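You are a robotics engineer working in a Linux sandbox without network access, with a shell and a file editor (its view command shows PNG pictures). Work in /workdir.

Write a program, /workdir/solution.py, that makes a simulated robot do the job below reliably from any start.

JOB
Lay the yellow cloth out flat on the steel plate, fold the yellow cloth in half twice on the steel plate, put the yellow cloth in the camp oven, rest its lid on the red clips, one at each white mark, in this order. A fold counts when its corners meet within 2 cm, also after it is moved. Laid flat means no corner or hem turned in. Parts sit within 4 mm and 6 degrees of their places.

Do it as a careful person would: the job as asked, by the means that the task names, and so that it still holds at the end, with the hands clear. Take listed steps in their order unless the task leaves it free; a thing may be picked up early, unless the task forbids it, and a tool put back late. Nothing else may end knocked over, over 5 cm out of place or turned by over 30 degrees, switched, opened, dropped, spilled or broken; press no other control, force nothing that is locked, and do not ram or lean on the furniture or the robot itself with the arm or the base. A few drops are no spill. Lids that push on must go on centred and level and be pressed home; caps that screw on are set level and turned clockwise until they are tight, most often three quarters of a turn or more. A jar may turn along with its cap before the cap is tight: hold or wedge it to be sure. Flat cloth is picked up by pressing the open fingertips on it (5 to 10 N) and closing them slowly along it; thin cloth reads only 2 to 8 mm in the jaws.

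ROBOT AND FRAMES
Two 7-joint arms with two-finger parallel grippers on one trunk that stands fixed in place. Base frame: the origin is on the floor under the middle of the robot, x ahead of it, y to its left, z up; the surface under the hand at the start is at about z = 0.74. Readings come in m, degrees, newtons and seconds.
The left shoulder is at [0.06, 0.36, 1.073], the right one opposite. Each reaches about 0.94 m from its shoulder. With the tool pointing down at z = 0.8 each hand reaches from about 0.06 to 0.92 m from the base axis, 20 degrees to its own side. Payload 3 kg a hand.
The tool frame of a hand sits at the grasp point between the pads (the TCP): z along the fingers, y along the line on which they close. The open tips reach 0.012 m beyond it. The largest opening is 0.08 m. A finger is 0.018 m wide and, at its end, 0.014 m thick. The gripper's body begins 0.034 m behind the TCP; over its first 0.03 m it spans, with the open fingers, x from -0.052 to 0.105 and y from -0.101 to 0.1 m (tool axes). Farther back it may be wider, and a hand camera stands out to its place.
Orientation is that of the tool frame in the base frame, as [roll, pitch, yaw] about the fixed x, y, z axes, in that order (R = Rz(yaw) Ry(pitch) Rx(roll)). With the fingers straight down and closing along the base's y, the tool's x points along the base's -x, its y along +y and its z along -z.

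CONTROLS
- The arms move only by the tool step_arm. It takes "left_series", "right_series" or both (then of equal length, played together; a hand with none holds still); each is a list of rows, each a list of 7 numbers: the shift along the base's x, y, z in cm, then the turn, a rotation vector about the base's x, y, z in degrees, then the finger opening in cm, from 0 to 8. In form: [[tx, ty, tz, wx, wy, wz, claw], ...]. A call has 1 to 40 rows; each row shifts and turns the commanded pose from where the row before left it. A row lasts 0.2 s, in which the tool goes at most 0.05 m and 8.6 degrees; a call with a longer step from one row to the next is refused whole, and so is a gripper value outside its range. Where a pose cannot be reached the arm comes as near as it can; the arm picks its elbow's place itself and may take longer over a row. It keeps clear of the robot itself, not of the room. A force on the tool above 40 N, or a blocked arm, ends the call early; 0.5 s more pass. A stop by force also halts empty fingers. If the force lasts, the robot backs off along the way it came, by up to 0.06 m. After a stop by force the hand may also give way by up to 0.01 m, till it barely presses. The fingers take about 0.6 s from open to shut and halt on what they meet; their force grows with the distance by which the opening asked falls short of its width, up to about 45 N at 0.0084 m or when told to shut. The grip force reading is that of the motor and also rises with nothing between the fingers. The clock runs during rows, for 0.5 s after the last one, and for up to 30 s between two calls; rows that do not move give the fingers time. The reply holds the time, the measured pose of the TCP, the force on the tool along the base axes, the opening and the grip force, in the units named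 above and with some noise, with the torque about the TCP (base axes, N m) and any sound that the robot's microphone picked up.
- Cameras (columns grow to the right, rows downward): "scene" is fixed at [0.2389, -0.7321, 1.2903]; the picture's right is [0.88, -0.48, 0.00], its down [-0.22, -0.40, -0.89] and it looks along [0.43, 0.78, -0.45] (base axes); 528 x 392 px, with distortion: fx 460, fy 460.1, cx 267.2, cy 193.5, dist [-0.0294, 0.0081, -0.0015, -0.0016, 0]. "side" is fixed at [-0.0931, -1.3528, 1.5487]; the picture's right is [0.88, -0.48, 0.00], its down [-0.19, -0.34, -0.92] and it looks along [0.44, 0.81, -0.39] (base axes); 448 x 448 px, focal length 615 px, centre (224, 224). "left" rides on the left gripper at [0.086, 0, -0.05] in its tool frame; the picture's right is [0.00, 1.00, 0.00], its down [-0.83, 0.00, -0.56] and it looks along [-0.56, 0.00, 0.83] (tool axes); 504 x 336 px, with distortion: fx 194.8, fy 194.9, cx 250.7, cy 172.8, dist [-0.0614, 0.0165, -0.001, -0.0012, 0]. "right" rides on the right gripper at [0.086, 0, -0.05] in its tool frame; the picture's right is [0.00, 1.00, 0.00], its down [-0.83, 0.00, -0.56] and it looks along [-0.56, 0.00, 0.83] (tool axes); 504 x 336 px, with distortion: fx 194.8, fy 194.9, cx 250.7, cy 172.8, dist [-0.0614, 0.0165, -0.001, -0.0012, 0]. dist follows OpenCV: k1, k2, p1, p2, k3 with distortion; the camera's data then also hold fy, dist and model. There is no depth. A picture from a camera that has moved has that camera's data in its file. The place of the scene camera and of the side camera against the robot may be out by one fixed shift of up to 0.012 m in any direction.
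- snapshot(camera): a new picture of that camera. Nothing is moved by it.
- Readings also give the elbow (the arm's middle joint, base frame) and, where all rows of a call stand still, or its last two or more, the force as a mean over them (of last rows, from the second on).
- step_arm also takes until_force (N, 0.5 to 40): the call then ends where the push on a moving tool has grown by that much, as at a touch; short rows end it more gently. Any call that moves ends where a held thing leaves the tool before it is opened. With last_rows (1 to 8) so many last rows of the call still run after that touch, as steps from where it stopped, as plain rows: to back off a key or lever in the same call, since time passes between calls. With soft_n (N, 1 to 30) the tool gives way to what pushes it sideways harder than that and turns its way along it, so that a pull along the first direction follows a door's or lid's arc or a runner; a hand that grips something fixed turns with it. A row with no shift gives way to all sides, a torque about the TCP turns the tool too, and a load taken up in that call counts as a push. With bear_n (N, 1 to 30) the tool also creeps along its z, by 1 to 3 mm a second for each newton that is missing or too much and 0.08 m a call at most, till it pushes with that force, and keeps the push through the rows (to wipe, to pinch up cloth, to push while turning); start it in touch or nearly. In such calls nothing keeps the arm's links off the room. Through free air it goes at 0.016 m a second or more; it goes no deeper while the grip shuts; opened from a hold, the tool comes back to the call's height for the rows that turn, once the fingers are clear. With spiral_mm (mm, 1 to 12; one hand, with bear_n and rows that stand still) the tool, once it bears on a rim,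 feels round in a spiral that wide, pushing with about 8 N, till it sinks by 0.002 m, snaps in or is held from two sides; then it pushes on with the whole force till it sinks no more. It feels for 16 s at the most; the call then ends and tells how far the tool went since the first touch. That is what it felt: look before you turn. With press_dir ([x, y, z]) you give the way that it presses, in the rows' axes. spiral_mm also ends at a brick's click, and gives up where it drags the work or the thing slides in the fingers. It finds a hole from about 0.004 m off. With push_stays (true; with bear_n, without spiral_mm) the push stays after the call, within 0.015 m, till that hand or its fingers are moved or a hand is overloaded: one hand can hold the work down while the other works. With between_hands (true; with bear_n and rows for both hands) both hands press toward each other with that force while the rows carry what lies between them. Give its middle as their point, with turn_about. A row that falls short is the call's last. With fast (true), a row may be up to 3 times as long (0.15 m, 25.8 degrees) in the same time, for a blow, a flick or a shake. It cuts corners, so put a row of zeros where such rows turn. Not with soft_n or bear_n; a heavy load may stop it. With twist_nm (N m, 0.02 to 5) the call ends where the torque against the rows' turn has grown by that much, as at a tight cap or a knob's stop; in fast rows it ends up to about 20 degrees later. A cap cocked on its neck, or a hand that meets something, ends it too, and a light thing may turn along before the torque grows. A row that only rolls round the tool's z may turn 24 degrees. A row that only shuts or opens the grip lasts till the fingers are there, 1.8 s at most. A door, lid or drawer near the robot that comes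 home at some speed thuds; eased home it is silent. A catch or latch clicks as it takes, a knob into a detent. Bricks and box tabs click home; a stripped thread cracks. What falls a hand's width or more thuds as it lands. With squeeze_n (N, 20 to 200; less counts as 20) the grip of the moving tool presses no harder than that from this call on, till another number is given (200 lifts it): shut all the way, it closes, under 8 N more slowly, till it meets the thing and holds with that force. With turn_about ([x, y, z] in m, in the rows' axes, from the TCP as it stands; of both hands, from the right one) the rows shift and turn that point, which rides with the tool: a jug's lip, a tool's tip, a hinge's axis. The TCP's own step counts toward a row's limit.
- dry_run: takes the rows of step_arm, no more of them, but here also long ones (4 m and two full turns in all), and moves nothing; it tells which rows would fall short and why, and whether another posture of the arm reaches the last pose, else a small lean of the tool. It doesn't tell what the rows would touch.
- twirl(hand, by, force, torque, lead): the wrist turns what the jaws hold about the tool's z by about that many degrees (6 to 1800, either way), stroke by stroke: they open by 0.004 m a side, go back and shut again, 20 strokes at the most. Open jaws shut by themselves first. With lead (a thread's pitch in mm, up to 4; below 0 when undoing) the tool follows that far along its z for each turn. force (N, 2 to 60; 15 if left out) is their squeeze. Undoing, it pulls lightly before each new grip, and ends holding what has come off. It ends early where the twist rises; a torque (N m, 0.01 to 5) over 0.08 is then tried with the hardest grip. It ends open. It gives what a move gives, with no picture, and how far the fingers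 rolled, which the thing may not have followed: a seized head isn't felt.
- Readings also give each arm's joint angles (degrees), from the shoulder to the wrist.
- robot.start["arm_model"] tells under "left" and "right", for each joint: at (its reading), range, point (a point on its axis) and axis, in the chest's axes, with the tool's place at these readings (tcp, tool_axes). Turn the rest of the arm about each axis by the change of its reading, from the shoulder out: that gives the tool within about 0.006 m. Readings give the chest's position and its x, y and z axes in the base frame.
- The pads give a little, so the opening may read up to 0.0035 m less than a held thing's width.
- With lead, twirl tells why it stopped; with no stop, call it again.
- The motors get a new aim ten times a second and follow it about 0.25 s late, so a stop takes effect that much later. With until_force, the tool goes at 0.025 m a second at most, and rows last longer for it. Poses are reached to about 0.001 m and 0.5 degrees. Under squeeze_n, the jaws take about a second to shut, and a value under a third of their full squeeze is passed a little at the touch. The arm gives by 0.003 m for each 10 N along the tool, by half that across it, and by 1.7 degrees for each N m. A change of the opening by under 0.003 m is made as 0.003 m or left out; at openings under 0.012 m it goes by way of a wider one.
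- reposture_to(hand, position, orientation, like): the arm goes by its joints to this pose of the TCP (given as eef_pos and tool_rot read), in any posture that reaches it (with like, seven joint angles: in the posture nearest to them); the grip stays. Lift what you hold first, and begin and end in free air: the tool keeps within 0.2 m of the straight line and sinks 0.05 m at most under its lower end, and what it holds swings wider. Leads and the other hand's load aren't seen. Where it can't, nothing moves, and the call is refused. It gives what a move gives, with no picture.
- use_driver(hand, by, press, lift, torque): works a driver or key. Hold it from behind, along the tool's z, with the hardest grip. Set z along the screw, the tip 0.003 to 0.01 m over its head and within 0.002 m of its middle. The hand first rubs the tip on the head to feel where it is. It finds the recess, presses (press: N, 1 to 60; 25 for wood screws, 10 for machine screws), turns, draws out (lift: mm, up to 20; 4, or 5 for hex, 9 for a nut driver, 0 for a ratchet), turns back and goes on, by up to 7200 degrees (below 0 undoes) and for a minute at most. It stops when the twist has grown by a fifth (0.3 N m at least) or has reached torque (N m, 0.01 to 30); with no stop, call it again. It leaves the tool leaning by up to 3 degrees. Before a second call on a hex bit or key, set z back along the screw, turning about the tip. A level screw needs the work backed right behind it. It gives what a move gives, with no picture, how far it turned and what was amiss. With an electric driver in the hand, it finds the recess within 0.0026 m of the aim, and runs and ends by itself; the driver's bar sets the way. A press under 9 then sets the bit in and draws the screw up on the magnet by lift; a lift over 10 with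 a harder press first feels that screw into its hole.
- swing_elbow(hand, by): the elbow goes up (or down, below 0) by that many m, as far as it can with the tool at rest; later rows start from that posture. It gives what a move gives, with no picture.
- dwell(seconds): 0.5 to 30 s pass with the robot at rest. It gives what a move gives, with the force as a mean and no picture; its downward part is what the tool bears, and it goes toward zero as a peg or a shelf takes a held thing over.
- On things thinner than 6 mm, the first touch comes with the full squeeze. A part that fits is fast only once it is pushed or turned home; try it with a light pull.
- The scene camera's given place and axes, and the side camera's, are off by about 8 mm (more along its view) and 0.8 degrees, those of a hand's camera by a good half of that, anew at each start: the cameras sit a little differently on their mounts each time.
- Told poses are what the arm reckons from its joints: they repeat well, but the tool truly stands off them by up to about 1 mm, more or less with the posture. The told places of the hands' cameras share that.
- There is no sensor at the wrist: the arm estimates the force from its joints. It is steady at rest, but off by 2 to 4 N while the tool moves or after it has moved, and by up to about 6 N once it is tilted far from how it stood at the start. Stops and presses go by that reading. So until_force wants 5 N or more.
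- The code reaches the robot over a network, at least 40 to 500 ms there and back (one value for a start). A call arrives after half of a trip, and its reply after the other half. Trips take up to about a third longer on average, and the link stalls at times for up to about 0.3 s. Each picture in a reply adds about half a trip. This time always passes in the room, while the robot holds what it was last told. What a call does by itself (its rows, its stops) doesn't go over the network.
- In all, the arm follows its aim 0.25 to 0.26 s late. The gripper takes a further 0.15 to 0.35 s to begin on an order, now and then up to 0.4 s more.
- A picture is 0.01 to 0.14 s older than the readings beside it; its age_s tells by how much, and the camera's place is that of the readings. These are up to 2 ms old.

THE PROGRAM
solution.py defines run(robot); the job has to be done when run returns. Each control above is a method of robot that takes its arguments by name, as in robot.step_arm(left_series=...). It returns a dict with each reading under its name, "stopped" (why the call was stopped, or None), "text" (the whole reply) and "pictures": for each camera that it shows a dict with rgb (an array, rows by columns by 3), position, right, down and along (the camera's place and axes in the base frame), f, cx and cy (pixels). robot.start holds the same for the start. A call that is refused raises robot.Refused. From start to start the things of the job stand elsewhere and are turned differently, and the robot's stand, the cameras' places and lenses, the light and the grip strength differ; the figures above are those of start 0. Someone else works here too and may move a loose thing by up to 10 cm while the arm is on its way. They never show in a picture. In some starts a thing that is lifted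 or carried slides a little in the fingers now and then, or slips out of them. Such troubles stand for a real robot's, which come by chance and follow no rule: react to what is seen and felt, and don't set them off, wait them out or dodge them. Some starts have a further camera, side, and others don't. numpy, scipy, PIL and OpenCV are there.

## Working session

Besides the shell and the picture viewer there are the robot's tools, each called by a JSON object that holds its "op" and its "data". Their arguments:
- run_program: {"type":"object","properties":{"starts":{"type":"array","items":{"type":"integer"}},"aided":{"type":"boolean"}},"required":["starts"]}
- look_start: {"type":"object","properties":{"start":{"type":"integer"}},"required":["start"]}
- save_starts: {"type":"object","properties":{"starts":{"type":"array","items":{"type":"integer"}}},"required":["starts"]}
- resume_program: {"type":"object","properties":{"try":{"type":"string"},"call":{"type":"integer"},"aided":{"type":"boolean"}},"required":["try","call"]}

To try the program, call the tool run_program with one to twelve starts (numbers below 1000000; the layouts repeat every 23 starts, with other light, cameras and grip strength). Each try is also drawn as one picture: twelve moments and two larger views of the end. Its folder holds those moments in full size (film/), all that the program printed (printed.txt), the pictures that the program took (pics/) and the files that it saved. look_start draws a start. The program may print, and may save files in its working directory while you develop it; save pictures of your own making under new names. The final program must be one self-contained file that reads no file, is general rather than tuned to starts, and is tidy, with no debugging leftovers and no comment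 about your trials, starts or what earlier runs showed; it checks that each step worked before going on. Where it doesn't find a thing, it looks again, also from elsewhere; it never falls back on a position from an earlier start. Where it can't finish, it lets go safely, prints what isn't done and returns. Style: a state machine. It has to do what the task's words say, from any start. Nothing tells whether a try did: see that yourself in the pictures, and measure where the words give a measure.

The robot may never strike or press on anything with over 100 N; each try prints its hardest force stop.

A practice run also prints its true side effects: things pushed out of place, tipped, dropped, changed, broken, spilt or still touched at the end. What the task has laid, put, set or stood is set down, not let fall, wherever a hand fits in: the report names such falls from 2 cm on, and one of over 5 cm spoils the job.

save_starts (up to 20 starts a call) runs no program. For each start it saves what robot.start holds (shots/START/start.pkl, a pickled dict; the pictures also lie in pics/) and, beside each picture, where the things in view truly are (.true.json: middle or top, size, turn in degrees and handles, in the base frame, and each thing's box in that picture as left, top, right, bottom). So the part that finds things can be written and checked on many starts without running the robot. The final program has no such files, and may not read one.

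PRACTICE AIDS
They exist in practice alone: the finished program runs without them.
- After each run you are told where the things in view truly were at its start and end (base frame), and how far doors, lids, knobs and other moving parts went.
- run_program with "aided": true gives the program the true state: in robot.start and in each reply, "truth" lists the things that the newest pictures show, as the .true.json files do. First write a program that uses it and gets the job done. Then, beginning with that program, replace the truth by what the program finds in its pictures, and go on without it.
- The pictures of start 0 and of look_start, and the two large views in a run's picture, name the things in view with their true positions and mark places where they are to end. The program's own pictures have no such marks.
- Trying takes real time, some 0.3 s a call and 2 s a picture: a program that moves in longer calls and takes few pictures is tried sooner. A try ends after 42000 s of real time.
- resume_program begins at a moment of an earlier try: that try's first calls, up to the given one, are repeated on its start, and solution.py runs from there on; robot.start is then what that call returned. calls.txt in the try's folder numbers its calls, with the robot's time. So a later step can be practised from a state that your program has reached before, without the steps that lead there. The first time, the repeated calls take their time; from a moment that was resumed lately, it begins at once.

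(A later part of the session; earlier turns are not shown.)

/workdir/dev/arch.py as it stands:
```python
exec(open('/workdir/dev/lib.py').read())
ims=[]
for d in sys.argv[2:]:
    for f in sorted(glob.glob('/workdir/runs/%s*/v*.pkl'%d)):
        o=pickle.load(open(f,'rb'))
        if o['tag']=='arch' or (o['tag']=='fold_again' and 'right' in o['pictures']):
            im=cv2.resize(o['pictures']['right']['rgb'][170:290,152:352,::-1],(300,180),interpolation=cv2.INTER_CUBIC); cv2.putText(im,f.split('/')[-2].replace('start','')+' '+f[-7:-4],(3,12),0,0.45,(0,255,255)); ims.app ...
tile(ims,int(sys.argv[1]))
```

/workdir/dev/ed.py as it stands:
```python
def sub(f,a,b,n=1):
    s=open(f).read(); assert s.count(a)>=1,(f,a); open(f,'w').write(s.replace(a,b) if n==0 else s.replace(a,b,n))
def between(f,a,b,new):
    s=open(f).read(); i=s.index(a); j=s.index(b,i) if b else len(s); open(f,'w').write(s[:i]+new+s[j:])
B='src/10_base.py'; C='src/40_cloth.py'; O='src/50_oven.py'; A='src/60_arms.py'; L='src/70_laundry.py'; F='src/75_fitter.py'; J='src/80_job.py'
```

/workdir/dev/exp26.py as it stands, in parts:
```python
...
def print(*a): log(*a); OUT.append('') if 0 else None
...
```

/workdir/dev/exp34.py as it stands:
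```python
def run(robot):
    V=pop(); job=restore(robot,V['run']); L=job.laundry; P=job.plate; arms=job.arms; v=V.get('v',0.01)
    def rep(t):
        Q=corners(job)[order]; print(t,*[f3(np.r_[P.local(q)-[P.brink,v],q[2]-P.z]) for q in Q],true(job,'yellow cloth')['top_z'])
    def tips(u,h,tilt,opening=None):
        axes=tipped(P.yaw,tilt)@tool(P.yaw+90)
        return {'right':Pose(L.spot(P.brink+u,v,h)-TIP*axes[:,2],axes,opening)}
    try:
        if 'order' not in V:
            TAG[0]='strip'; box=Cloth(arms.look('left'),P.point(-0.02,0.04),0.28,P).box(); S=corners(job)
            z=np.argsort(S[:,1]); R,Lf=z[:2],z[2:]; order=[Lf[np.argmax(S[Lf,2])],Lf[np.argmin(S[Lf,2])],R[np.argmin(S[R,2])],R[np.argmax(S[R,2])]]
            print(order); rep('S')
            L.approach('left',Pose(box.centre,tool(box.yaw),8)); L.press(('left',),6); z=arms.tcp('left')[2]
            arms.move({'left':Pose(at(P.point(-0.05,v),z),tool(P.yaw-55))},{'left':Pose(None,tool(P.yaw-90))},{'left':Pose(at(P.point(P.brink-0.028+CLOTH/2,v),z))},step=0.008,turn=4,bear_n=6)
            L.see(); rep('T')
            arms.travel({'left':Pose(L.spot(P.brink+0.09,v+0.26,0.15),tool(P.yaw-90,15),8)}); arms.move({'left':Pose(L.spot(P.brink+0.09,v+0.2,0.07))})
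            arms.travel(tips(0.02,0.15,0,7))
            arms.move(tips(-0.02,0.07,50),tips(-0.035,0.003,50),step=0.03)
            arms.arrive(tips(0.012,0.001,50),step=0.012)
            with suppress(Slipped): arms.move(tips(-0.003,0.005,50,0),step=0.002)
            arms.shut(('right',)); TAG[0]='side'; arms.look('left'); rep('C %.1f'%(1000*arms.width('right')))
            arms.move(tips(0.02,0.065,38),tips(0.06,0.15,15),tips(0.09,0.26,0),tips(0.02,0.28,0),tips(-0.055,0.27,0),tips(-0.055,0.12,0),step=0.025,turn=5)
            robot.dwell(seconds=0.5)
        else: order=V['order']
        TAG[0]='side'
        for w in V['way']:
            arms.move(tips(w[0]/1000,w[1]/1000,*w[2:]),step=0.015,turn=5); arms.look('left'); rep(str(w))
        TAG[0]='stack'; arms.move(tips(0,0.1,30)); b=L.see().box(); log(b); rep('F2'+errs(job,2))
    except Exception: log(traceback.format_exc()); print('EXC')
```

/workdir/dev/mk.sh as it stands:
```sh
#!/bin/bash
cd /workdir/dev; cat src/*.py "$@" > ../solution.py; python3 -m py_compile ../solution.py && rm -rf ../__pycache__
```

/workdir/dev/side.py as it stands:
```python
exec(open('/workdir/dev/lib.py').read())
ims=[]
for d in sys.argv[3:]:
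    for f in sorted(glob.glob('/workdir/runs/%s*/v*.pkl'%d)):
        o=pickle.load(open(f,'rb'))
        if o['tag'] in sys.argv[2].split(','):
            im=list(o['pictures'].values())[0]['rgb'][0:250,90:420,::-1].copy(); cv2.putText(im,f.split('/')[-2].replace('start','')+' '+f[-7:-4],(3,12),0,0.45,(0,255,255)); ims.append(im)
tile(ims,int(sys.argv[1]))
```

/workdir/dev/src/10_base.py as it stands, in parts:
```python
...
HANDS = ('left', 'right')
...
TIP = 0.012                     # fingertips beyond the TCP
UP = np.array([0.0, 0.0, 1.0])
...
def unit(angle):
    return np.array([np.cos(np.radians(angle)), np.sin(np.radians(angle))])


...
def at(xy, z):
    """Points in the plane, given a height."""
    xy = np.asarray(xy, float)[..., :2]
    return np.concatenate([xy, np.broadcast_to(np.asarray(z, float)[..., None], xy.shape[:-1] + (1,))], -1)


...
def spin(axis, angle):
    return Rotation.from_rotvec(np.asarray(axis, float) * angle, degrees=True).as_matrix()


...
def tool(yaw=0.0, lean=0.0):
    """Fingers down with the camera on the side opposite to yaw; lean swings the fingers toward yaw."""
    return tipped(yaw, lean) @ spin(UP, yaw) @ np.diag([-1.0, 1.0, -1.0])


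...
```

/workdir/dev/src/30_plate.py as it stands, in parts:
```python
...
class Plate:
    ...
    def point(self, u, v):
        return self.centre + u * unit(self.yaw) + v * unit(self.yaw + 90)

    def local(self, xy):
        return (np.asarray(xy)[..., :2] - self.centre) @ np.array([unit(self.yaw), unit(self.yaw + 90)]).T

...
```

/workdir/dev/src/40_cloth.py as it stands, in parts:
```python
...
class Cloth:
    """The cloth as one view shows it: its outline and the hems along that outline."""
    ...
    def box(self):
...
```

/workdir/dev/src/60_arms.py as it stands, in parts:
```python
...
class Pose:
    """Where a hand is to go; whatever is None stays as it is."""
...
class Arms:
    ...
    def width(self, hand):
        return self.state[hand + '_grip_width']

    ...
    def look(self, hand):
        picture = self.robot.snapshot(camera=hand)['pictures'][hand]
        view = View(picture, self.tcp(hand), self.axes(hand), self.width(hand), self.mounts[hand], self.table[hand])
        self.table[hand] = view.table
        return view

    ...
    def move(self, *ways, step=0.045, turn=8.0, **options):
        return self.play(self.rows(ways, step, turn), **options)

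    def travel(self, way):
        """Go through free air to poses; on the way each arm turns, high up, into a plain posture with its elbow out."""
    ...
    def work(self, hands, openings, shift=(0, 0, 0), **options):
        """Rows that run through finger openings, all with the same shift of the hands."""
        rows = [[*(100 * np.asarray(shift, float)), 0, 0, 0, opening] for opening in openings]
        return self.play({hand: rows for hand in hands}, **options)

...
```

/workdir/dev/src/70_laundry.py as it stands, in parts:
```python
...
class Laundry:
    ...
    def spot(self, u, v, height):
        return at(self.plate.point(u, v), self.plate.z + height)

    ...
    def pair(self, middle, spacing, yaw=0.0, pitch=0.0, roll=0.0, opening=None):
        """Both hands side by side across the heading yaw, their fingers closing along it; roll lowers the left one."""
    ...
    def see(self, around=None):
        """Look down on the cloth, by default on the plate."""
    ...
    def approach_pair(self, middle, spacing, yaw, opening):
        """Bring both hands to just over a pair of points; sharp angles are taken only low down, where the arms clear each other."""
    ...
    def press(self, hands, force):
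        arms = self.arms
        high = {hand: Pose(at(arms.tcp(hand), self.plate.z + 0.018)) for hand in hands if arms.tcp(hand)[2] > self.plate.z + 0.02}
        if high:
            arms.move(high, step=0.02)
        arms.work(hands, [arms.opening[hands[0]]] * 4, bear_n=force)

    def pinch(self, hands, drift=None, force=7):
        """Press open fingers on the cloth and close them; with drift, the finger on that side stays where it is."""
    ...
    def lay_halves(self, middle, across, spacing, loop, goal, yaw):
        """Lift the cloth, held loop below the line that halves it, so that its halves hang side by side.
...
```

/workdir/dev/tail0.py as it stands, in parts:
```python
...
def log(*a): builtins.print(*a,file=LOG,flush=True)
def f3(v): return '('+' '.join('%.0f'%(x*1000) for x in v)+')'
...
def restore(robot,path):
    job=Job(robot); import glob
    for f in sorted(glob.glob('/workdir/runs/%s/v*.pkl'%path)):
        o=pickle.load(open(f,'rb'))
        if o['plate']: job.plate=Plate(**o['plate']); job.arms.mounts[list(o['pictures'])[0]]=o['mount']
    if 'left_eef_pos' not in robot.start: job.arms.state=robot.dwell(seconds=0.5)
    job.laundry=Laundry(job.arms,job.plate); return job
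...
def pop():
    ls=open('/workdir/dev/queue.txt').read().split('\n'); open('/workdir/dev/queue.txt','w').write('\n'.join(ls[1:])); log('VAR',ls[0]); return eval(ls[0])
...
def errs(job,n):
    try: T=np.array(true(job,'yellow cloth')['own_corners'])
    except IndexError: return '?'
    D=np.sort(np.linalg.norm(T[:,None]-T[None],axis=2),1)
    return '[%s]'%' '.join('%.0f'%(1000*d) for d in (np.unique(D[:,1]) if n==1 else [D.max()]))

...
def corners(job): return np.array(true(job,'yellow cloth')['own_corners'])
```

View /tmp/c.png

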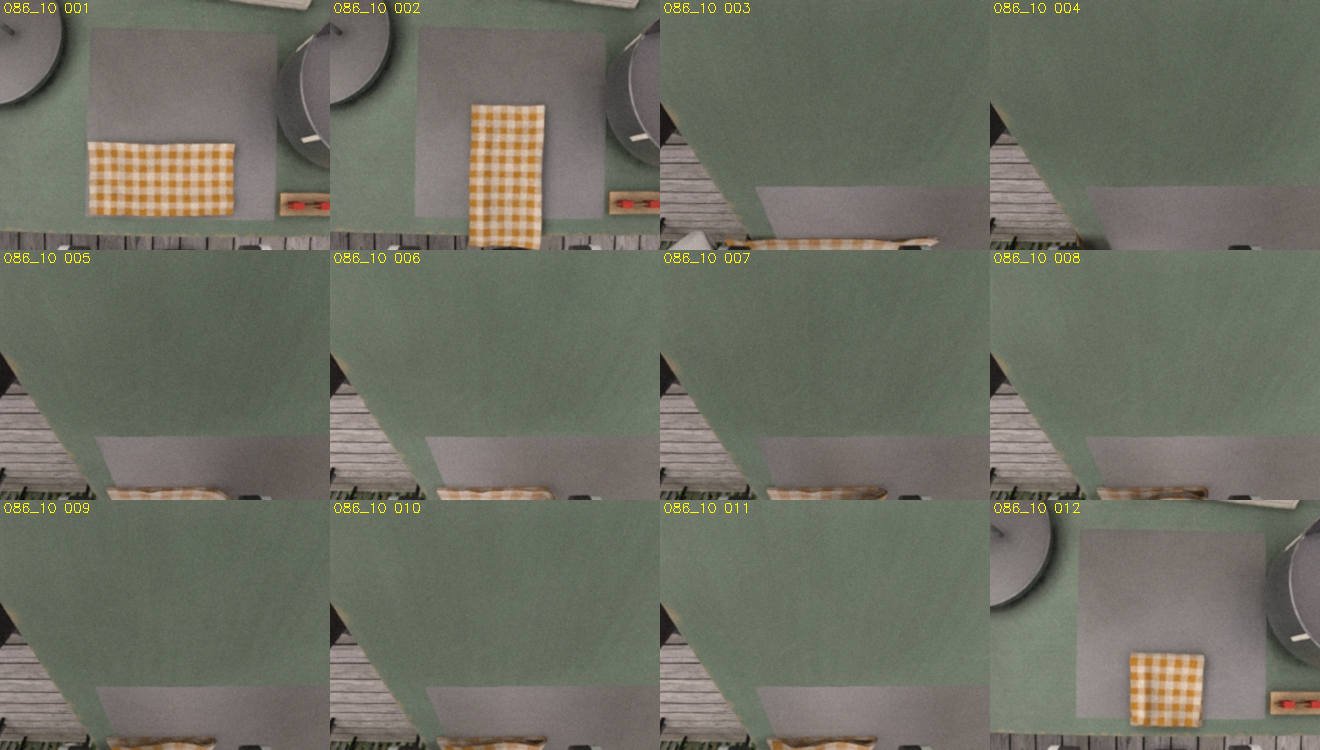

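```bash
cd /workdir/dev; python3 - <<'E'
from ed import *
sub('exp34.py',"L.spot(P.brink+u,v,h)-TIP","L.spot(P.brink+u,v+V['dv'],h)-TIP")
sub('exp34.py',"            arms.travel({'left':Pose(L.spot(P.brink+0.09,v+0.26,0.15),tool(P.yaw-90,15),8)}); arms.move({'left':Pose(L.spot(P.brink+0.09,v+0.2,0.07))})\n","            arms.travel({'left':Pose(L.spot(P.brink+0.07,v+0.26,0.15),tool(P.yaw-90,25),8)}); arms.move({'left':Pose(L.spot(P.brink+0.07,v+0.17,0.07),tool(P.yaw-90,35))})\n")
sub('side.py',"im=list(o['pictures'].values())[0]['rgb'][0:250,90:420,::-1].copy();","im=list(o['pictures'].values())[0]['rgb'][:,:,::-1]; im=(im[90:290,100:400][::-1,::-1] if o['tag']=='side' else im[70:270,100:400]).copy();")
E
./mk.sh tail0.py exp34.py; W="way=[(30,105,0),(205,100,5),(155,100,15),(115,65,35),(80,35,45),(57,16,45),(62,22,45,1.6),(35,35,45)]"; echo "dict(run='068_start10',v=-0.01,dv=0.03,$W)
dict(run='068_start9',v=-0.01,dv=0.042,$W)" > queue.txt
```

```text
(no output)
```

{"op": "resume_program", "data": {"try": "068_start10", "call": 156, "aided": true}}

```text
start 10: the program ran to its end; ended at 316 s after 33 calls; force stops 0; side effects: ov cloth is still touched; picture: runs/087_start10/film.png
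truly, at the start (base frame, m): yellow cloth middle [0.676, 0.537, 0.759], its own corners [[0.672, 0.545, 0.741], [0.682, 0.451, 0.746], [0.697, 0.455, 0.763], [0.602, 0.611, 0.741]], 29% lying open; steel plate top [0.765, 0.085, 0.74], turned -90.0 degrees; oven top [0.812, -0.21, 0.766], turned -86.0 degrees; camp oven middle [0.812, -0.21, 0.786], turned -86.0 degrees; rim clip middle [0.613, -0.129, 0.76], turned -90.0 degrees; rim clip middle [0.613, -0.183, 0.76], turned -90.0 degrees; rim clip middle [0.613, -0.237, 0.76], turned -90.0 degrees; rim clip middle [0.613, -0.291, 0.76], turned -90.0 degrees; rim clip middle [0.613, -0.345, 0.76], turned -90.0 degrees; camp oven lid middle [0.922, 0.451, 0.766], turned -77.0 degrees; clip board middle [0.613, -0.237, 0.752], turned -90.0 degrees
truly, at the end (base frame, m): yellow cloth middle [0.67, 0.086, 0.773], its own corners [[0.738, 0.126, 0.878], [0.735, 0.116, 0.863], [0.559, 0.161, 0.743], [0.567, 0.165, 0.741]], 34% lying open; steel plate top [0.765, 0.085, 0.74], turned -90.0 degrees; oven top [0.812, -0.21, 0.766], turned -86.0 degrees; camp oven middle [0.812, -0.21, 0.786], turned -86.0 degrees; rim clip middle [0.613, -0.129, 0.76], turned -90.0 degrees; rim clip middle [0.613, -0.183, 0.76], turned -90.0 degrees; rim clip middle [0.613, -0.237, 0.76], turned -90.0 degrees; rim clip middle [0.613, -0.291, 0.76], turned -90.0 degrees; rim clip middle [0.613, -0.345, 0.76], turned -90.0 degrees; camp oven lid middle [0.922, 0.451, 0.766], turned -77.0 degrees; camp oven leaflet middle [1.111, 0.046, 0.873], turned -94.0 degrees; clip board middle [0.613, -0.237, 0.752], turned -90.0 degrees
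[np.int64(3), np.int64(2), np.int64(1), np.int64(0)]
S (39 185 4) (42 186 -2) (47 -86 -2) (43 -89 -1) 0.756
T (246 68 4) (247 65 -2) (-19 62 -17) (-23 66 -16) 0.755
C 3.1 (238 71 4) (242 66 -2) (-17 43 18) (-27 51 32) 0.775
(30, 105, 0) (6 88 -122) (-19 85 -132) (29 43 126) (34 53 142) 0.885
EXC
```

{"op": "resume_program", "data": {"try": "068_start9", "call": 176, "aided": true}}

```text
start 9: the program ran to its end; ended at 359 s after 33 calls; force stops 0; side effects: ov cloth is still touched; picture: runs/088_start9/film.png
truly, at the start (base frame, m): yellow cloth middle [0.676, 0.537, 0.759], its own corners [[0.671, 0.546, 0.741], [0.682, 0.451, 0.746], [0.697, 0.456, 0.763], [0.602, 0.611, 0.741]], 29% lying open; steel plate top [0.765, 0.085, 0.74], turned -90.0 degrees; oven top [0.806, -0.208, 0.766], turned -90.0 degrees; camp oven middle [0.806, -0.208, 0.786], turned -90.0 degrees; rim clip middle [0.608, -0.117, 0.76], turned -93.0 degrees; rim clip middle [0.605, -0.171, 0.76], turned -93.0 degrees; rim clip middle [0.602, -0.225, 0.76], turned -93.0 degrees; rim clip middle [0.599, -0.279, 0.76], turned -93.0 degrees; rim clip middle [0.596, -0.333, 0.76], turned -93.0 degrees; camp oven lid middle [0.945, 0.444, 0.766], turned -86.0 degrees; clip board middle [0.602, -0.225, 0.752], turned -93.0 degrees
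truly, at the end (base frame, m): yellow cloth middle [0.653, 0.091, 0.772], its own corners [[0.726, 0.125, 0.847], [0.55, 0.171, 0.743], [0.544, 0.174, 0.742], [0.735, 0.137, 0.87]], 36% lying open; steel plate top [0.765, 0.085, 0.74], turned -90.0 degrees; oven top [0.806, -0.208, 0.766], turned -90.0 degrees; camp oven middle [0.806, -0.208, 0.786], turned -90.0 degrees; rim clip middle [0.608, -0.117, 0.76], turned -93.0 degrees; rim clip middle [0.605, -0.171, 0.76], turned -93.0 degrees; rim clip middle [0.602, -0.225, 0.76], turned -93.0 degrees; rim clip middle [0.599, -0.279, 0.76], turned -93.0 degrees; rim clip middle [0.596, -0.333, 0.76], turned -93.0 degrees; camp oven lid middle [0.945, 0.444, 0.766], turned -86.0 degrees; camp oven leaflet middle [1.088, 0.012, 0.873], turned -96.0 degrees; clip board middle [0.602, -0.225, 0.752], turned -93.0 degrees
[np.int64(2), np.int64(1), np.int64(0), np.int64(3)]
S (34 174 7) (37 167 3) (79 -107 3) (65 -100 10) 0.756
T (243 79 7) (237 77 3) (-30 51 -20) (-30 65 -5) 0.754
C 3.4 (237 81 7) (231 80 3) (-8 52 12) (-21 66 34) 0.772
(30, 105, 0) (16 105 -123) (8 102 -118) (30 51 114) (41 63 137) 0.876
EXC
```

```bash
cd /workdir/dev; python3 side.py 5 side,stack 087 088
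```

```text
(no output)
```

View /tmp/c.png

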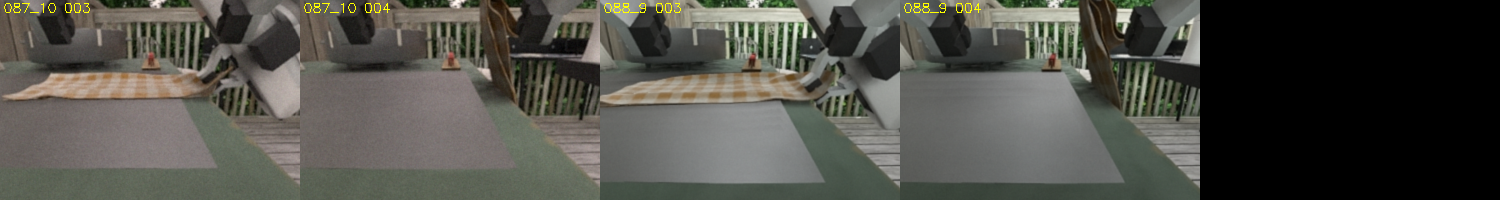

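```bash
cd /workdir/dev; tail -22 ../runs/087_start10/log.txt | grep -v '^    \|File' | cut -c1-170 | head -8;  W="way=[(30,105,0),(120,100,10),(205,100,22),(155,100,22),(115,65,35),(80,35,45),(57,16,45),(62,22,45,1.6),(35,35,45)]"; echo "dict(run='068_start10',v=-0.02,dv=0.03,$W)
dict(run='068_start9',v=-0.02,dv=0.05,$W)" > queue.txt
```

```text
  300.9 r(550 105 751) q-50/-60/3 y90 w70.0 F(-3 0 -0)  
  303.2 r(536 106 756) q-52/-61/3 y90 w3.1 F(1 -1 0)  
  304.2 r(536 106 756) q-52/-61/3 y90 w3.1 F(1 -1 0)  
look 3 side left 304.2 (520 126 775)(530 118 761)(789 141 741)(785 146 747) 0.47 0.775
  310.0 r(492 106 876) q10/-7/43 y90 w3.1 F(-0 0 -0)  
  312.8 r(576 106 861) q9/-8/48 y90 w3.1 F(-1 0 -0)  
look 4 side left 312.8 (581 128 885)(576 118 869)(528 160 611)(553 163 621) 0.09 0.885
  315.9 r(736 104 855) q6/-9/70 y90 w3.1 F(1 0 0)   right hand out of reach, approached as far as the arm can: row 12 (row 12: the arm is stretched; short by 0.016 m and 
```

{"op": "resume_program", "data": {"try": "068_start10", "call": 156, "aided": true}}

```text
start 10: the program ran to its end; ended at 338 s after 56 calls; force stops 0; side effects: none; picture: runs/089_start10/film.png
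truly, at the start (base frame, m): yellow cloth middle [0.676, 0.537, 0.759], its own corners [[0.672, 0.545, 0.741], [0.682, 0.451, 0.746], [0.697, 0.455, 0.763], [0.602, 0.611, 0.741]], 29% lying open; steel plate top [0.765, 0.085, 0.74], turned -90.0 degrees; oven top [0.812, -0.21, 0.766], turned -86.0 degrees; camp oven middle [0.812, -0.21, 0.786], turned -86.0 degrees; rim clip middle [0.613, -0.129, 0.76], turned -90.0 degrees; rim clip middle [0.613, -0.183, 0.76], turned -90.0 degrees; rim clip middle [0.613, -0.237, 0.76], turned -90.0 degrees; rim clip middle [0.613, -0.291, 0.76], turned -90.0 degrees; rim clip middle [0.613, -0.345, 0.76], turned -90.0 degrees; camp oven lid middle [0.922, 0.451, 0.766], turned -77.0 degrees; clip board middle [0.613, -0.237, 0.752], turned -90.0 degrees
truly, at the end (base frame, m): yellow cloth middle [0.583, 0.069, 0.744], its own corners [[0.524, 0.006, 0.724], [0.589, 0.163, 0.748], [0.528, 0.076, 0.64], [0.541, 0.143, 0.739]], 24% lying open; steel plate top [0.765, 0.085, 0.74], turned -90.0 degrees; oven top [0.812, -0.21, 0.766], turned -86.0 degrees; camp oven middle [0.812, -0.21, 0.786], turned -86.0 degrees; rim clip middle [0.613, -0.129, 0.76], turned -90.0 degrees; rim clip middle [0.613, -0.183, 0.76], turned -90.0 degrees; rim clip middle [0.613, -0.237, 0.76], turned -90.0 degrees; rim clip middle [0.613, -0.291, 0.76], turned -90.0 degrees; rim clip middle [0.613, -0.345, 0.76], turned -90.0 degrees; camp oven lid middle [0.922, 0.451, 0.766], turned -77.0 degrees; clip board middle [0.613, -0.237, 0.752], turned -90.0 degrees
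[np.int64(3), np.int64(2), np.int64(1), np.int64(0)]
S (39 195 4) (42 196 -2) (47 -76 -2) (43 -79 -1) 0.756
T (247 67 4) (248 64 -2) (-20 63 -15) (-24 67 -13) 0.755
C 7.8 (243 69 4) (246 65 -2) (-24 60 10) (-31 62 18) 0.766
(30, 105, 0) (-14 51 -134) (11 -10 -222) (-12 73 -87) (28 67 130) 0.876
(120, 100, 10) (-6 70 -76) (8 -1 -175) (-16 100 -29) (113 68 125) 0.871
(205, 100, 22) (13 79 -2) (-39 6 -78) (62 101 -1) (191 68 122) 0.87
(155, 100, 22) (13 78 -2) (-37 8 -79) (62 100 -1) (141 66 121) 0.869
(115, 65, 35) (13 78 -2) (-37 8 -80) (62 100 -1) (95 67 80) 0.83
(80, 35, 45) (13 78 -2) (-37 8 -80) (62 100 -1) (57 66 48) 0.799
(57, 16, 45) (13 78 -2) (-36 8 -81) (61 100 -2) (35 67 27) 0.778
(62, 22, 45, 1.6) (12 78 -2) (-35 8 -81) (61 100 -2) (30 62 19) 0.777
(35, 35, 45) (12 78 -2) (-35 8 -81) (61 100 -2) (3 59 31) 0.79
F2[172] (-6 78 -4) (-19 11 -103) (42 98 5) (-23 -59 -19) 0.776
```

{"op": "resume_program", "data": {"try": "068_start9", "call": 176, "aided": true}}

```text
start 9: the program ran to its end; ended at 379 s after 56 calls; force stops 0; side effects: none; picture: runs/090_start9/film.png
truly, at the start (base frame, m): yellow cloth middle [0.676, 0.537, 0.759], its own corners [[0.671, 0.546, 0.741], [0.682, 0.451, 0.746], [0.697, 0.456, 0.763], [0.602, 0.611, 0.741]], 29% lying open; steel plate top [0.765, 0.085, 0.74], turned -90.0 degrees; oven top [0.806, -0.208, 0.766], turned -90.0 degrees; camp oven middle [0.806, -0.208, 0.786], turned -90.0 degrees; rim clip middle [0.608, -0.117, 0.76], turned -93.0 degrees; rim clip middle [0.605, -0.171, 0.76], turned -93.0 degrees; rim clip middle [0.602, -0.225, 0.76], turned -93.0 degrees; rim clip middle [0.599, -0.279, 0.76], turned -93.0 degrees; rim clip middle [0.596, -0.333, 0.76], turned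 -93.0 degrees; camp oven lid middle [0.945, 0.444, 0.766], turned -86.0 degrees; clip board middle [0.602, -0.225, 0.752], turned -93.0 degrees
truly, at the end (base frame, m): yellow cloth middle [0.638, 0.088, 0.748], its own corners [[0.583, 0.112, 0.744], [0.573, 0.167, 0.744], [0.567, 0.171, 0.742], [0.579, 0.13, 0.762]], 28% lying open; steel plate top [0.765, 0.085, 0.74], turned -90.0 degrees; oven top [0.806, -0.208, 0.766], turned -90.0 degrees; camp oven middle [0.806, -0.208, 0.786], turned -90.0 degrees; rim clip middle [0.608, -0.117, 0.76], turned -93.0 degrees; rim clip middle [0.605, -0.171, 0.76], turned -93.0 degrees; rim clip middle [0.602, -0.225, 0.76], turned -93.0 degrees; rim clip middle [0.599, -0.279, 0.76], turned -93.0 degrees; rim clip middle [0.596, -0.333, 0.76], turned -93.0 degrees; camp oven lid middle [0.945, 0.444, 0.766], turned -86.0 degrees; clip board middle [0.602, -0.225, 0.752], turned -93.0 degrees
[np.int64(2), np.int64(1), np.int64(0), np.int64(3)]
S (34 184 7) (37 177 3) (79 -97 3) (65 -90 10) 0.756
T (245 73 7) (239 71 3) (-29 51 -20) (-29 65 -3) 0.754
C 3.4 (238 77 7) (231 75 3) (-8 52 12) (-22 66 32) 0.772
(30, 105, 0) (-52 105 -116) (-65 86 -108) (29 51 115) (35 64 138) 0.876
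(120, 100, 10) (-8 110 -69) (-18 107 -62) (118 51 110) (120 64 133) 0.871
(205, 100, 22) (20 105 4) (26 101 6) (201 51 109) (197 64 132) 0.87
(155, 100, 22) (20 105 4) (26 101 6) (152 51 108) (148 64 132) 0.87
(115, 65, 35) (20 105 4) (26 101 6) (109 51 73) (101 65 95) 0.833
(80, 35, 45) (20 105 4) (26 101 6) (74 51 41) (62 64 62) 0.8
(57, 16, 45) (20 105 4) (26 101 6) (51 52 23) (38 65 44) 0.782
(62, 22, 45, 1.6) (20 105 4) (26 101 6) (51 52 23) (41 65 40) 0.778
(35, 35, 45) (20 105 4) (26 101 6) (37 46 6) (33 64 24) 0.77
F2[61] (20 105 4) (26 101 6) (37 46 6) (33 64 24) 0.77
```

```bash
cd /workdir/dev; python3 side.py 5 side,stack 089 090
```

```text
(no output)
```

View /tmp/c.png

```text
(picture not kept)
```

```bash
cd /workdir/dev; for i in $(seq 14 31); do echo "== exp$i: $(grep -c . exp$i.py) $(grep -o "fold_strip\|lay_halves\|bear_n=[^,)]*\|V\['[a-z0-9]*'\]" exp$i.py | sort -u | tr '\n' ' ')"; done; grep -h "^VAR" ../runs/0[3-6]*/log.txt | cut -c1-150 | sort | uniq | head -50
```

```text
== exp14: 31 bear_n=3 bear_n=7 
== exp15: 45 
== exp16: 19 
== exp17: 81 lay_halves 
== exp18: 78 
== exp19: 29 bear_n=4 
== exp20: 15 
== exp21: 14 
== exp22: 30 
== exp23: 19 
== exp24: 23 
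== exp25: 55 V['mg'] V['over'] V['side'] V['sp'] V['tilt'] bear_n=3 
== exp26: 7 
== exp27: 19 fold_strip 
== exp28: 9 
== exp29: 20 
== exp30: 42 V['bias'] V['contact'] V['drag'] V['in'] V['lift'] V['mode'] V['op'] V['op0'] V['pre'] V['run'] V['travel'] bear_n=V['F0'] fold_strip lay_halves 
== exp31: 23 V['op'] V['opr'] V['run'] V['sp'] V['way'] lay_halves 
VAR '052_start1'
VAR 'across',-0.01,0.012,5
VAR 'along',-0.01,0.012,4
VAR 0.008,4,7,0.0065,0.008
VAR 3,0.024,0.105
VAR 3.5,0.02,0.115
VAR 3.5,0.025,0.06
VAR 3.5,25
VAR 3.6,0.4,0.045,0.5,0.105,0.007,-15,-0.025,0.012,5
VAR 4.0,0.4,0.045,0.5,0.105,0.005,-15,-0.01,0.012,5
VAR 4.0,0.4,0.045,0.5,0.105,0.007,'along',-0.01,0.012,4
VAR 4.6,0.4,0.045,0.5,0.105,0.009,'across',-0.01,0.012,5
VAR 4.6,0.8,0.045,0.5,0.105
VAR 5
VAR 5,0,0.075,0.0,0.1,0.012
VAR 5,0.8,0.06,0.5,0.11,0.005,0.008
VAR 5,0.8,0.09,0.0,0.1,0.025
VAR 5,1.2,0.05,1,0.11
VAR 5,16
VAR 5.5,7
VAR 6,0.8,0.07,0.6,0.115,0.005,0.012
VAR 7,10
VAR dict(op=4,F=6,lift=0.004,pre=0.002,travel=0.028,sp=0.105,mg=0.007)
VAR dict(op=4,F=6,lift=0.004,pre=0.002,travel=0.028,sp=0.105,mg=0.007,over=0.03,tilt=55,side=-0.01)
```

```bash
cd /workdir/dev; for f in $(grep -l "^VAR" ../runs/0[2-7]*/log.txt); do d=$(dirname $f); echo "$(basename $d) $(grep -h '^VAR' $f | cut -c5-110) => $(head -c 150 $d/printed.txt | tr '\n' '|')"; done | cut -c1-260 | head -42
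```

```text
035_start3 5.5,7 => a move was stopped: stopped in row 10 (left hand): the held thing left the tool; the commanded pose is now the measured one|5.5 7 None [278]|
036_start3 5,16 => 5 16 [2.3, 3.5] [22]|
037_start3 3.5,25 => 3.5 25 [2.0, 2.0] [165]|
038_start3 7,10 => 7 10 [3.5, 3.2] [35]|
041_start3 0.008,4,7,0.0065,0.008 => [6 7] (138 279)|0.008 4 7 [3.5, 2.9] [98]|
042_start3 5 => 
043_start3 3.5,0.025,0.06 => 3.5 0.025 0.06 [4.1 2.3 3.8 4.1] [36]|
044_start3 3.5,0.02,0.115 => {'roll': 200, 'op': 3.5, 'lift': 0.02, 'w': [3.5, 3.8]} [21]|
045_start3 3,0.024,0.105 => Traceback (most recent call last):|  File "<frozen runpy>", line 203, in _run_module_as_main|  File "<frozen runpy>", line 88, in _run_code|  File "/o
046_start3 5,1.2,0.05,1,0.11 => {'roll': 200, 'op': 5, 'lift': 0.05, 'seed': 1.2, 'sag': 1, 'w': [2.6, 4.1]} [15]|
047_start3 4.6,0.8,0.045,0.5,0.105 => {'roll': 200, 'op': 4.6, 'lift': 0.045, 'seed': 0.8, 'sag': 0.5, 'w': [2.9, 3.5]} [13]|
048_start3 5,0.8,0.06,0.5,0.11,0.005,0.008 => {'roll': 200, 'op': 5, 'lift': 0.06, 'seed': 0.8, 'sag': 0.5, 'h': 0.008, 'w': [4.1, 7.2]} [21]|
049_start3 6,0.8,0.07,0.6,0.115,0.005,0.012 => {'roll': 200, 'op': 6, 'lift': 0.07, 'seed': 0.8, 'sag': 0.6, 'h': 0.012, 'w': [4.6, 4.1]} [15]|
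050_start3 5,0.8,0.09,0.0,0.1,0.025 => [2.3, 4.1] 6/5/267/263 5/5/193/189 5/9/172/173 9/36/70/40 10/17/18/16 10/14/16/17 [25]|
051_start3 5,0,0.075,0.0,0.1,0.012 => [3.2, 4.1] 7/5/273/269 5/5/220/217 4/12/180/187 15/54/89/38 5/36/23/17 5/36/23/17 [31]|
053_start1 '052_start1' => |
056_start3 'across',-0.01,0.012,5 => Traceback (most recent call last):|  File "<frozen runpy>", line 203, in _run_module_as_main|  File "<frozen runpy>", line 88, in _run_code|  File "/o
057_start3 'along',-0.01,0.012,4 => Traceback (most recent call last):|  File "<frozen runpy>", line 203, in _run_module_as_main|  File "<frozen runpy>", line 88, in _run_code|  File "/o
058_start3 4.6,0.4,0.045,0.5,0.105,0.009,'across',-0.01,0.012,5 => [2.6, 4.6] [25] (618 45 741)(603 54 741)(594 51 741)(608 52 745) 0.27 0.766 (145 142)|across w3.8 [67] (871 -284 769)(873 -281 768)(868 -280 767)(811 
059_start3 4.0,0.4,0.045,0.5,0.105,0.007,'along',-0.01,0.012,4 => [4.3, 3.5] [10] (618 57 741)(612 60 742)(608 58 743)(610 60 746) 0.25 0.763 (140 136)|along w6.7 [141] (840 -188 781)(774 -252 769)(782 -257 767)(739 
060_start3 4.0,0.4,0.045,0.5,0.105,0.005,-15,-0.01,0.012,5 => [3.5, 3.5] [25] (576 53 741)(564 62 741)(564 55 742)(584 48 748) 0.28 0.765 (145 142)|-15 w2.9 [33] (716 -145 768)(723 -142 770)(731 -135 771)(748 -15
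061_start3 3.6,0.4,0.045,0.5,0.105,0.007,-15,-0.025,0.012,5 => [2.6, 3.8] [17] (603 52 741)(592 59 741)(590 51 741)(604 49 747) 0.26 0.761 (144 139)|-15 w8.4 [152] (693 -168 801)(804 -65 814)(732 -154 793)(740 -14
062_start3 dict(op=4,F=6,lift=0.004,pre=0.002,travel=0.028,sp=0.105,mg=0.007) => [5 6] (583 -14 742)(586 -9 741)(586 263 741)(584 262 745) 0.5 0.756 (138 277)|a hand lost its hold|
063_start3 dict(op=4,F=6,lift=0.004,pre=0.002,travel=0.028,sp=0.105,mg=0.007,over=0.03,tilt=55,side=-0.01) => [4.3, 2.9] [12] (614 48 741)(606 53 741)(602 50 743)(609 49 746) 0.27 0.759 (144 138)|pushed [12] (539 59 741)(532 65 741)(527 62 742)(534 61 746) 0.2
071_start9 dict(run='068_start9') => 3.9/2.3 [87] [ 21. -37.   2.] [-21.  32.  -1.] [-22.  38.  -1.] [ 23. -34.  -1.] (172 153)|
072_start9 dict(run='068_start9',lift=0.016,pre=-0.002) => 2.9/2.1 [68] [ 17. -25.   2.] [-17.  26.   0.] [-19.  28.  -1.] [ 20. -28.  -1.] (168 144)|
073_start9 dict(run='068_start9',pin=0,lift=0.016,pre=0) => EXC|
074_start9 dict(run='068_start9',pin=0,lift=0.03,pre=-0.004) => EXC|
075_start9 dict(run='068_start9',contact=0.011,drag=0.018) => EXC|
076_start9 dict(run='068_start9',contact=0.014,mode='nopin',lift=0.02,pre=0) => 2.9/2.1 [73] [ 18. -28.   2.] [-20.  29.   1.] [-22.  28.  -1.] [ 24. -29.  -1.] (170 147)|
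077_start9 dict(run='068_start9',contact=0.011,drag=0.018) => 2.3/2.1 [202] [ 19. -91.   3.] [-23.  68.  -1.] [-16. 108.  -1.] [ 21. -86.  -1.] (168 196)|
078_start9 dict(run='068_start9',sp=0.112,op=4,opr=5,F=4,way=[(0,4,0),(14,4,14),(28,4,28),(28,20,28),(26,35,28)]) => 2.9/4.2 [16] [-3. -0.  6.] [-1.  0.  0.] [-6. -0. -3.] [10.  0. -3.] (143 140)|
079_start9 dict(run='068_start9',pic=1) => F2 2.9/3.9 [20] [-1 -3  5] [ 0 -1  0] [-9  7 -2] [ 9 -2 -2]|EXC|
```

```bash
cd /workdir/dev; cat > exp35.py <<'E'
def run(robot):
    V=pop(); job=restore(robot,V['run']); L=job.laundry; P=job.plate; arms=job.arms
    def rep(t,yaw,snap=False):
        if snap: arms.truth=robot.snapshot(camera='scene')['truth']
        Q=1000*corners(job)[order]; print(t,errs(job,2),*np.round((Q-Q.mean(0))@spin(UP,yaw)).astype(int))
    try:
        TAG[0]='strip'; box=Cloth(job.arms.look('left'),P.point(-0.02,0.04),0.28,P).box(); S=corners(job)
        z=np.argsort(S[:,1]); R,Lf=z[:2],z[2:]; order=[Lf[np.argmax(S[Lf,2])],Lf[np.argmin(S[Lf,2])],R[np.argmin(S[R,2])],R[np.argmax(S[R,2])]]
        ahead=unit(box.yaw); spacing=V.get('sp',0.112); middle = box.centre + (box.size[0] / 2 - V.get('edge',0.007) - spacing / 2) * ahead+V.get('bias',0)*unit(box.yaw+90)
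        L.outward=True; L.approach_pair(middle, spacing, box.yaw - 90, V['op']); TAG[0]='arch'
        if V.get('steps'):
            L.press(HANDS,V['F']); arms.look('right')
            for k in range(3):
                with suppress(Slipped): arms.work(HANDS,arms.opening['left']-np.array([0.5,1.0]),bear_n=V['F'])
                arms.look('right')
        L.pinch(HANDS,force=V['F']); arms.look('right')
        w = '%.1f/%.1f' % tuple(1000 * arms.width(hand) for hand in HANDS)
        ch=L.check_hold; L.check_hold=lambda h:(ch(h),rep('hang',P.yaw,True))
        L.lay_halves(middle, box.yaw - 90, spacing, V['op']/200, P.point(-0.105, 0.055), P.yaw - 3)
        TAG[0]='stack'; b=L.see().box(); log(b); rep(w+f3(b.size),b.yaw)
    except Exception: log(traceback.format_exc()); print('EXC')
E
./mk.sh tail0.py exp35.py; echo "dict(run='068_start9',op=6,F=10,steps=1)
dict(run='068_start10',op=6,F=10,steps=1)" > queue.txt
```

```text
(no output)
```

{"op": "resume_program", "data": {"try": "068_start9", "call": 176, "aided": true}}

```text
start 9: the program ran to its end; ended at 367 s after 33 calls; force stops 0; side effects: none; picture: runs/091_start9/film.png
truly, at the start (base frame, m): yellow cloth middle [0.676, 0.537, 0.759], its own corners [[0.671, 0.546, 0.741], [0.682, 0.451, 0.746], [0.697, 0.456, 0.763], [0.602, 0.611, 0.741]], 29% lying open; steel plate top [0.765, 0.085, 0.74], turned -90.0 degrees; oven top [0.806, -0.208, 0.766], turned -90.0 degrees; camp oven middle [0.806, -0.208, 0.786], turned -90.0 degrees; rim clip middle [0.608, -0.117, 0.76], turned -93.0 degrees; rim clip middle [0.605, -0.171, 0.76], turned -93.0 degrees; rim clip middle [0.602, -0.225, 0.76], turned -93.0 degrees; rim clip middle [0.599, -0.279, 0.76], turned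 -93.0 degrees; rim clip middle [0.596, -0.333, 0.76], turned -93.0 degrees; camp oven lid middle [0.945, 0.444, 0.766], turned -86.0 degrees; clip board middle [0.602, -0.225, 0.752], turned -93.0 degrees
truly, at the end (base frame, m): yellow cloth middle [0.699, 0.125, 0.744], its own corners [[0.622, 0.071, 0.741], [0.644, 0.051, 0.741], [0.644, 0.048, 0.746], [0.658, 0.048, 0.741]], 28% lying open; steel plate top [0.765, 0.085, 0.74], turned -90.0 degrees; oven top [0.806, -0.208, 0.766], turned -90.0 degrees; camp oven middle [0.806, -0.208, 0.786], turned -90.0 degrees; rim clip middle [0.608, -0.117, 0.76], turned -93.0 degrees; rim clip middle [0.605, -0.171, 0.76], turned -93.0 degrees; rim clip middle [0.602, -0.225, 0.76], turned -93.0 degrees; rim clip middle [0.599, -0.279, 0.76], turned -93.0 degrees; rim clip middle [0.596, -0.333, 0.76], turned -93.0 degrees; camp oven lid middle [0.945, 0.444, 0.766], turned -86.0 degrees; clip board middle [0.602, -0.225, 0.752], turned -93.0 degrees
hang [44] [-15 -10   7] [-4 -4  5] [  2  19 -20] [18 -5  9]
3.4/3.4(152 143) [43] [ 1 -7  4] [ 2 -4 -1] [-19  18  -1] [15 -8 -1]
```

{"op": "resume_program", "data": {"try": "068_start10", "call": 156, "aided": true}}

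```text
start 10: the program ran to its end; ended at 310 s after 33 calls; force stops 0; side effects: none; picture: runs/092_start10/film.png
truly, at the start (base frame, m): yellow cloth middle [0.676, 0.537, 0.759], its own corners [[0.672, 0.545, 0.741], [0.682, 0.451, 0.746], [0.697, 0.455, 0.763], [0.602, 0.611, 0.741]], 29% lying open; steel plate top [0.765, 0.085, 0.74], turned -90.0 degrees; oven top [0.812, -0.21, 0.766], turned -86.0 degrees; camp oven middle [0.812, -0.21, 0.786], turned -86.0 degrees; rim clip middle [0.613, -0.129, 0.76], turned -90.0 degrees; rim clip middle [0.613, -0.183, 0.76], turned -90.0 degrees; rim clip middle [0.613, -0.237, 0.76], turned -90.0 degrees; rim clip middle [0.613, -0.291, 0.76], turned -90.0 degrees; rim clip middle [0.613, -0.345, 0.76], turned -90.0 degrees; camp oven lid middle [0.922, 0.451, 0.766], turned -77.0 degrees; clip board middle [0.613, -0.237, 0.752], turned -90.0 degrees
truly, at the end (base frame, m): yellow cloth middle [0.676, 0.127, 0.744], its own corners [[0.609, 0.064, 0.741], [0.607, 0.067, 0.744], [0.616, 0.056, 0.743], [0.621, 0.053, 0.751]], 28% lying open; steel plate top [0.765, 0.085, 0.74], turned -90.0 degrees; oven top [0.812, -0.21, 0.766], turned -86.0 degrees; camp oven middle [0.812, -0.21, 0.786], turned -86.0 degrees; rim clip middle [0.613, -0.129, 0.76], turned -90.0 degrees; rim clip middle [0.613, -0.183, 0.76], turned -90.0 degrees; rim clip middle [0.613, -0.237, 0.76], turned -90.0 degrees; rim clip middle [0.613, -0.291, 0.76], turned -90.0 degrees; rim clip middle [0.613, -0.345, 0.76], turned -90.0 degrees; camp oven lid middle [0.922, 0.451, 0.766], turned -77.0 degrees; clip board middle [0.613, -0.237, 0.752], turned -90.0 degrees
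hang [23] [-14  -1   4] [ 1  0 -3] [ 3  0 -1] [9 0 0]
3.4/4.5(142 146) [21] [ 8 -7  6] [ 3 -4 -2] [-6  7 -1] [-4  4 -4]
```

```bash
cd /workdir/dev; python3 arch.py 5 091 092
```

```text
(no output)
```

View /tmp/c.png

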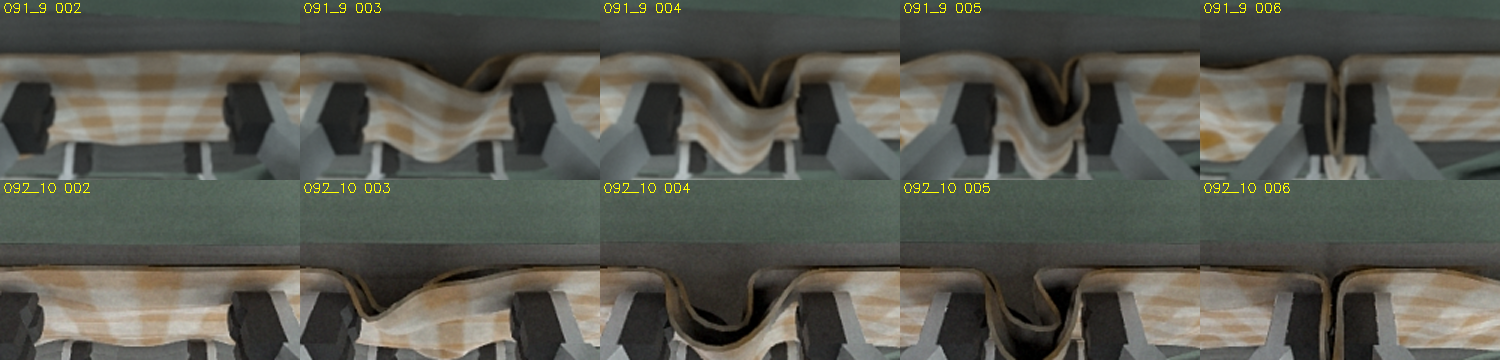

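```bash
cd /workdir/dev; python3 - <<'E'
from ed import *
between('exp35.py',"        ch=L.check_hold","        TAG[0]='stack'","""        goal,yaw,across=P.point(-0.105,0.055),P.yaw-3,box.yaw-90
        def way(ahead,height,pitch=0,op=None): return L.pair(at(goal+ahead*unit(yaw),P.z+height),spacing,yaw,pitch,opening=op)
        arms.move(L.pair(at(middle,P.z+0.11),spacing,across),L.pair(at(middle,P.z+0.145),spacing,max(across,-65)),step=0.02)
        edge=(P.brink-P.local(goal)[0])/np.cos(np.radians(yaw-P.yaw))
        arms.move(way(0,0.17),way(edge-0.055,0.165),way(edge-0.055,0.06),step=0.025); rep('hang',yaw,True)
        arms.move(way(edge+0.03,0.05),step=0.02)
        for s in V['way']:
            arms.move(way(s[0]/1000,s[1]/1000,*s[2:]),{'left':Pose()},step=0.012); arms.look('right'); rep(str(s),yaw,True)
""")
E
./mk.sh tail0.py exp35.py; echo "dict(run='068_start10',op=6,F=10,way=[(16,40,5),(38,26,5),(38,26,5,1.3),(38,26,5,3),(95,28,15)])" > queue.txt
```

```text
(no output)
```

{"op": "resume_program", "data": {"try": "068_start10", "call": 156, "aided": true}}

```text
start 10: the program ran to its end; ended at 317 s after 38 calls; force stops 0; side effects: none; picture: runs/093_start10/film.png
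truly, at the start (base frame, m): yellow cloth middle [0.676, 0.537, 0.759], its own corners [[0.672, 0.545, 0.741], [0.682, 0.451, 0.746], [0.697, 0.455, 0.763], [0.602, 0.611, 0.741]], 29% lying open; steel plate top [0.765, 0.085, 0.74], turned -90.0 degrees; oven top [0.812, -0.21, 0.766], turned -86.0 degrees; camp oven middle [0.812, -0.21, 0.786], turned -86.0 degrees; rim clip middle [0.613, -0.129, 0.76], turned -90.0 degrees; rim clip middle [0.613, -0.183, 0.76], turned -90.0 degrees; rim clip middle [0.613, -0.237, 0.76], turned -90.0 degrees; rim clip middle [0.613, -0.291, 0.76], turned -90.0 degrees; rim clip middle [0.613, -0.345, 0.76], turned -90.0 degrees; camp oven lid middle [0.922, 0.451, 0.766], turned -77.0 degrees; clip board middle [0.613, -0.237, 0.752], turned -90.0 degrees
truly, at the end (base frame, m): yellow cloth middle [0.68, 0.126, 0.744], its own corners [[0.618, 0.058, 0.741], [0.613, 0.064, 0.744], [0.622, 0.054, 0.743], [0.628, 0.051, 0.751]], 27% lying open; steel plate top [0.765, 0.085, 0.74], turned -90.0 degrees; oven top [0.812, -0.21, 0.766], turned -86.0 degrees; camp oven middle [0.812, -0.21, 0.786], turned -86.0 degrees; rim clip middle [0.613, -0.129, 0.76], turned -90.0 degrees; rim clip middle [0.613, -0.183, 0.76], turned -90.0 degrees; rim clip middle [0.613, -0.237, 0.76], turned -90.0 degrees; rim clip middle [0.613, -0.291, 0.76], turned -90.0 degrees; rim clip middle [0.613, -0.345, 0.76], turned -90.0 degrees; camp oven lid middle [0.922, 0.451, 0.766], turned -77.0 degrees; clip board middle [0.613, -0.237, 0.752], turned -90.0 degrees
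hang [20] [-11  -4   5] [ 0  1 -3] [ 2  3 -2] [ 8 -1  0]
(16, 40, 5) [15] [-5  0  6] [-3  1 -1] [ 1  3 -2] [ 6 -4 -3]
(38, 26, 5) [16] [-5  0  6] [-3  0 -1] [ 2  3 -2] [ 7 -3 -3]
(38, 26, 5, 1.3) [16] [-5  0  6] [-3  0 -1] [ 2  3 -2] [ 7 -3 -3]
(38, 26, 5, 3) [16] [-5  0  6] [-3  0 -1] [ 2  3 -2] [ 7 -3 -3]
(95, 28, 15) [21] [ 8 -5  6] [ 2 -3 -2] [-8  7 -1] [-2  1 -4]
3.4/4.5(141 144) [21] [ 8 -6  6] [ 2 -3 -2] [-7  7 -1] [-2  1 -4]
```

```bash
cd /workdir/dev; sed -i 's/\[170:290,152:352,::-1\],(300,180)/[130:290,72:372,::-1][::-1,::-1],(450,240)/' arch.py; python3 arch.py 3 093
```

```text
(no output)
```

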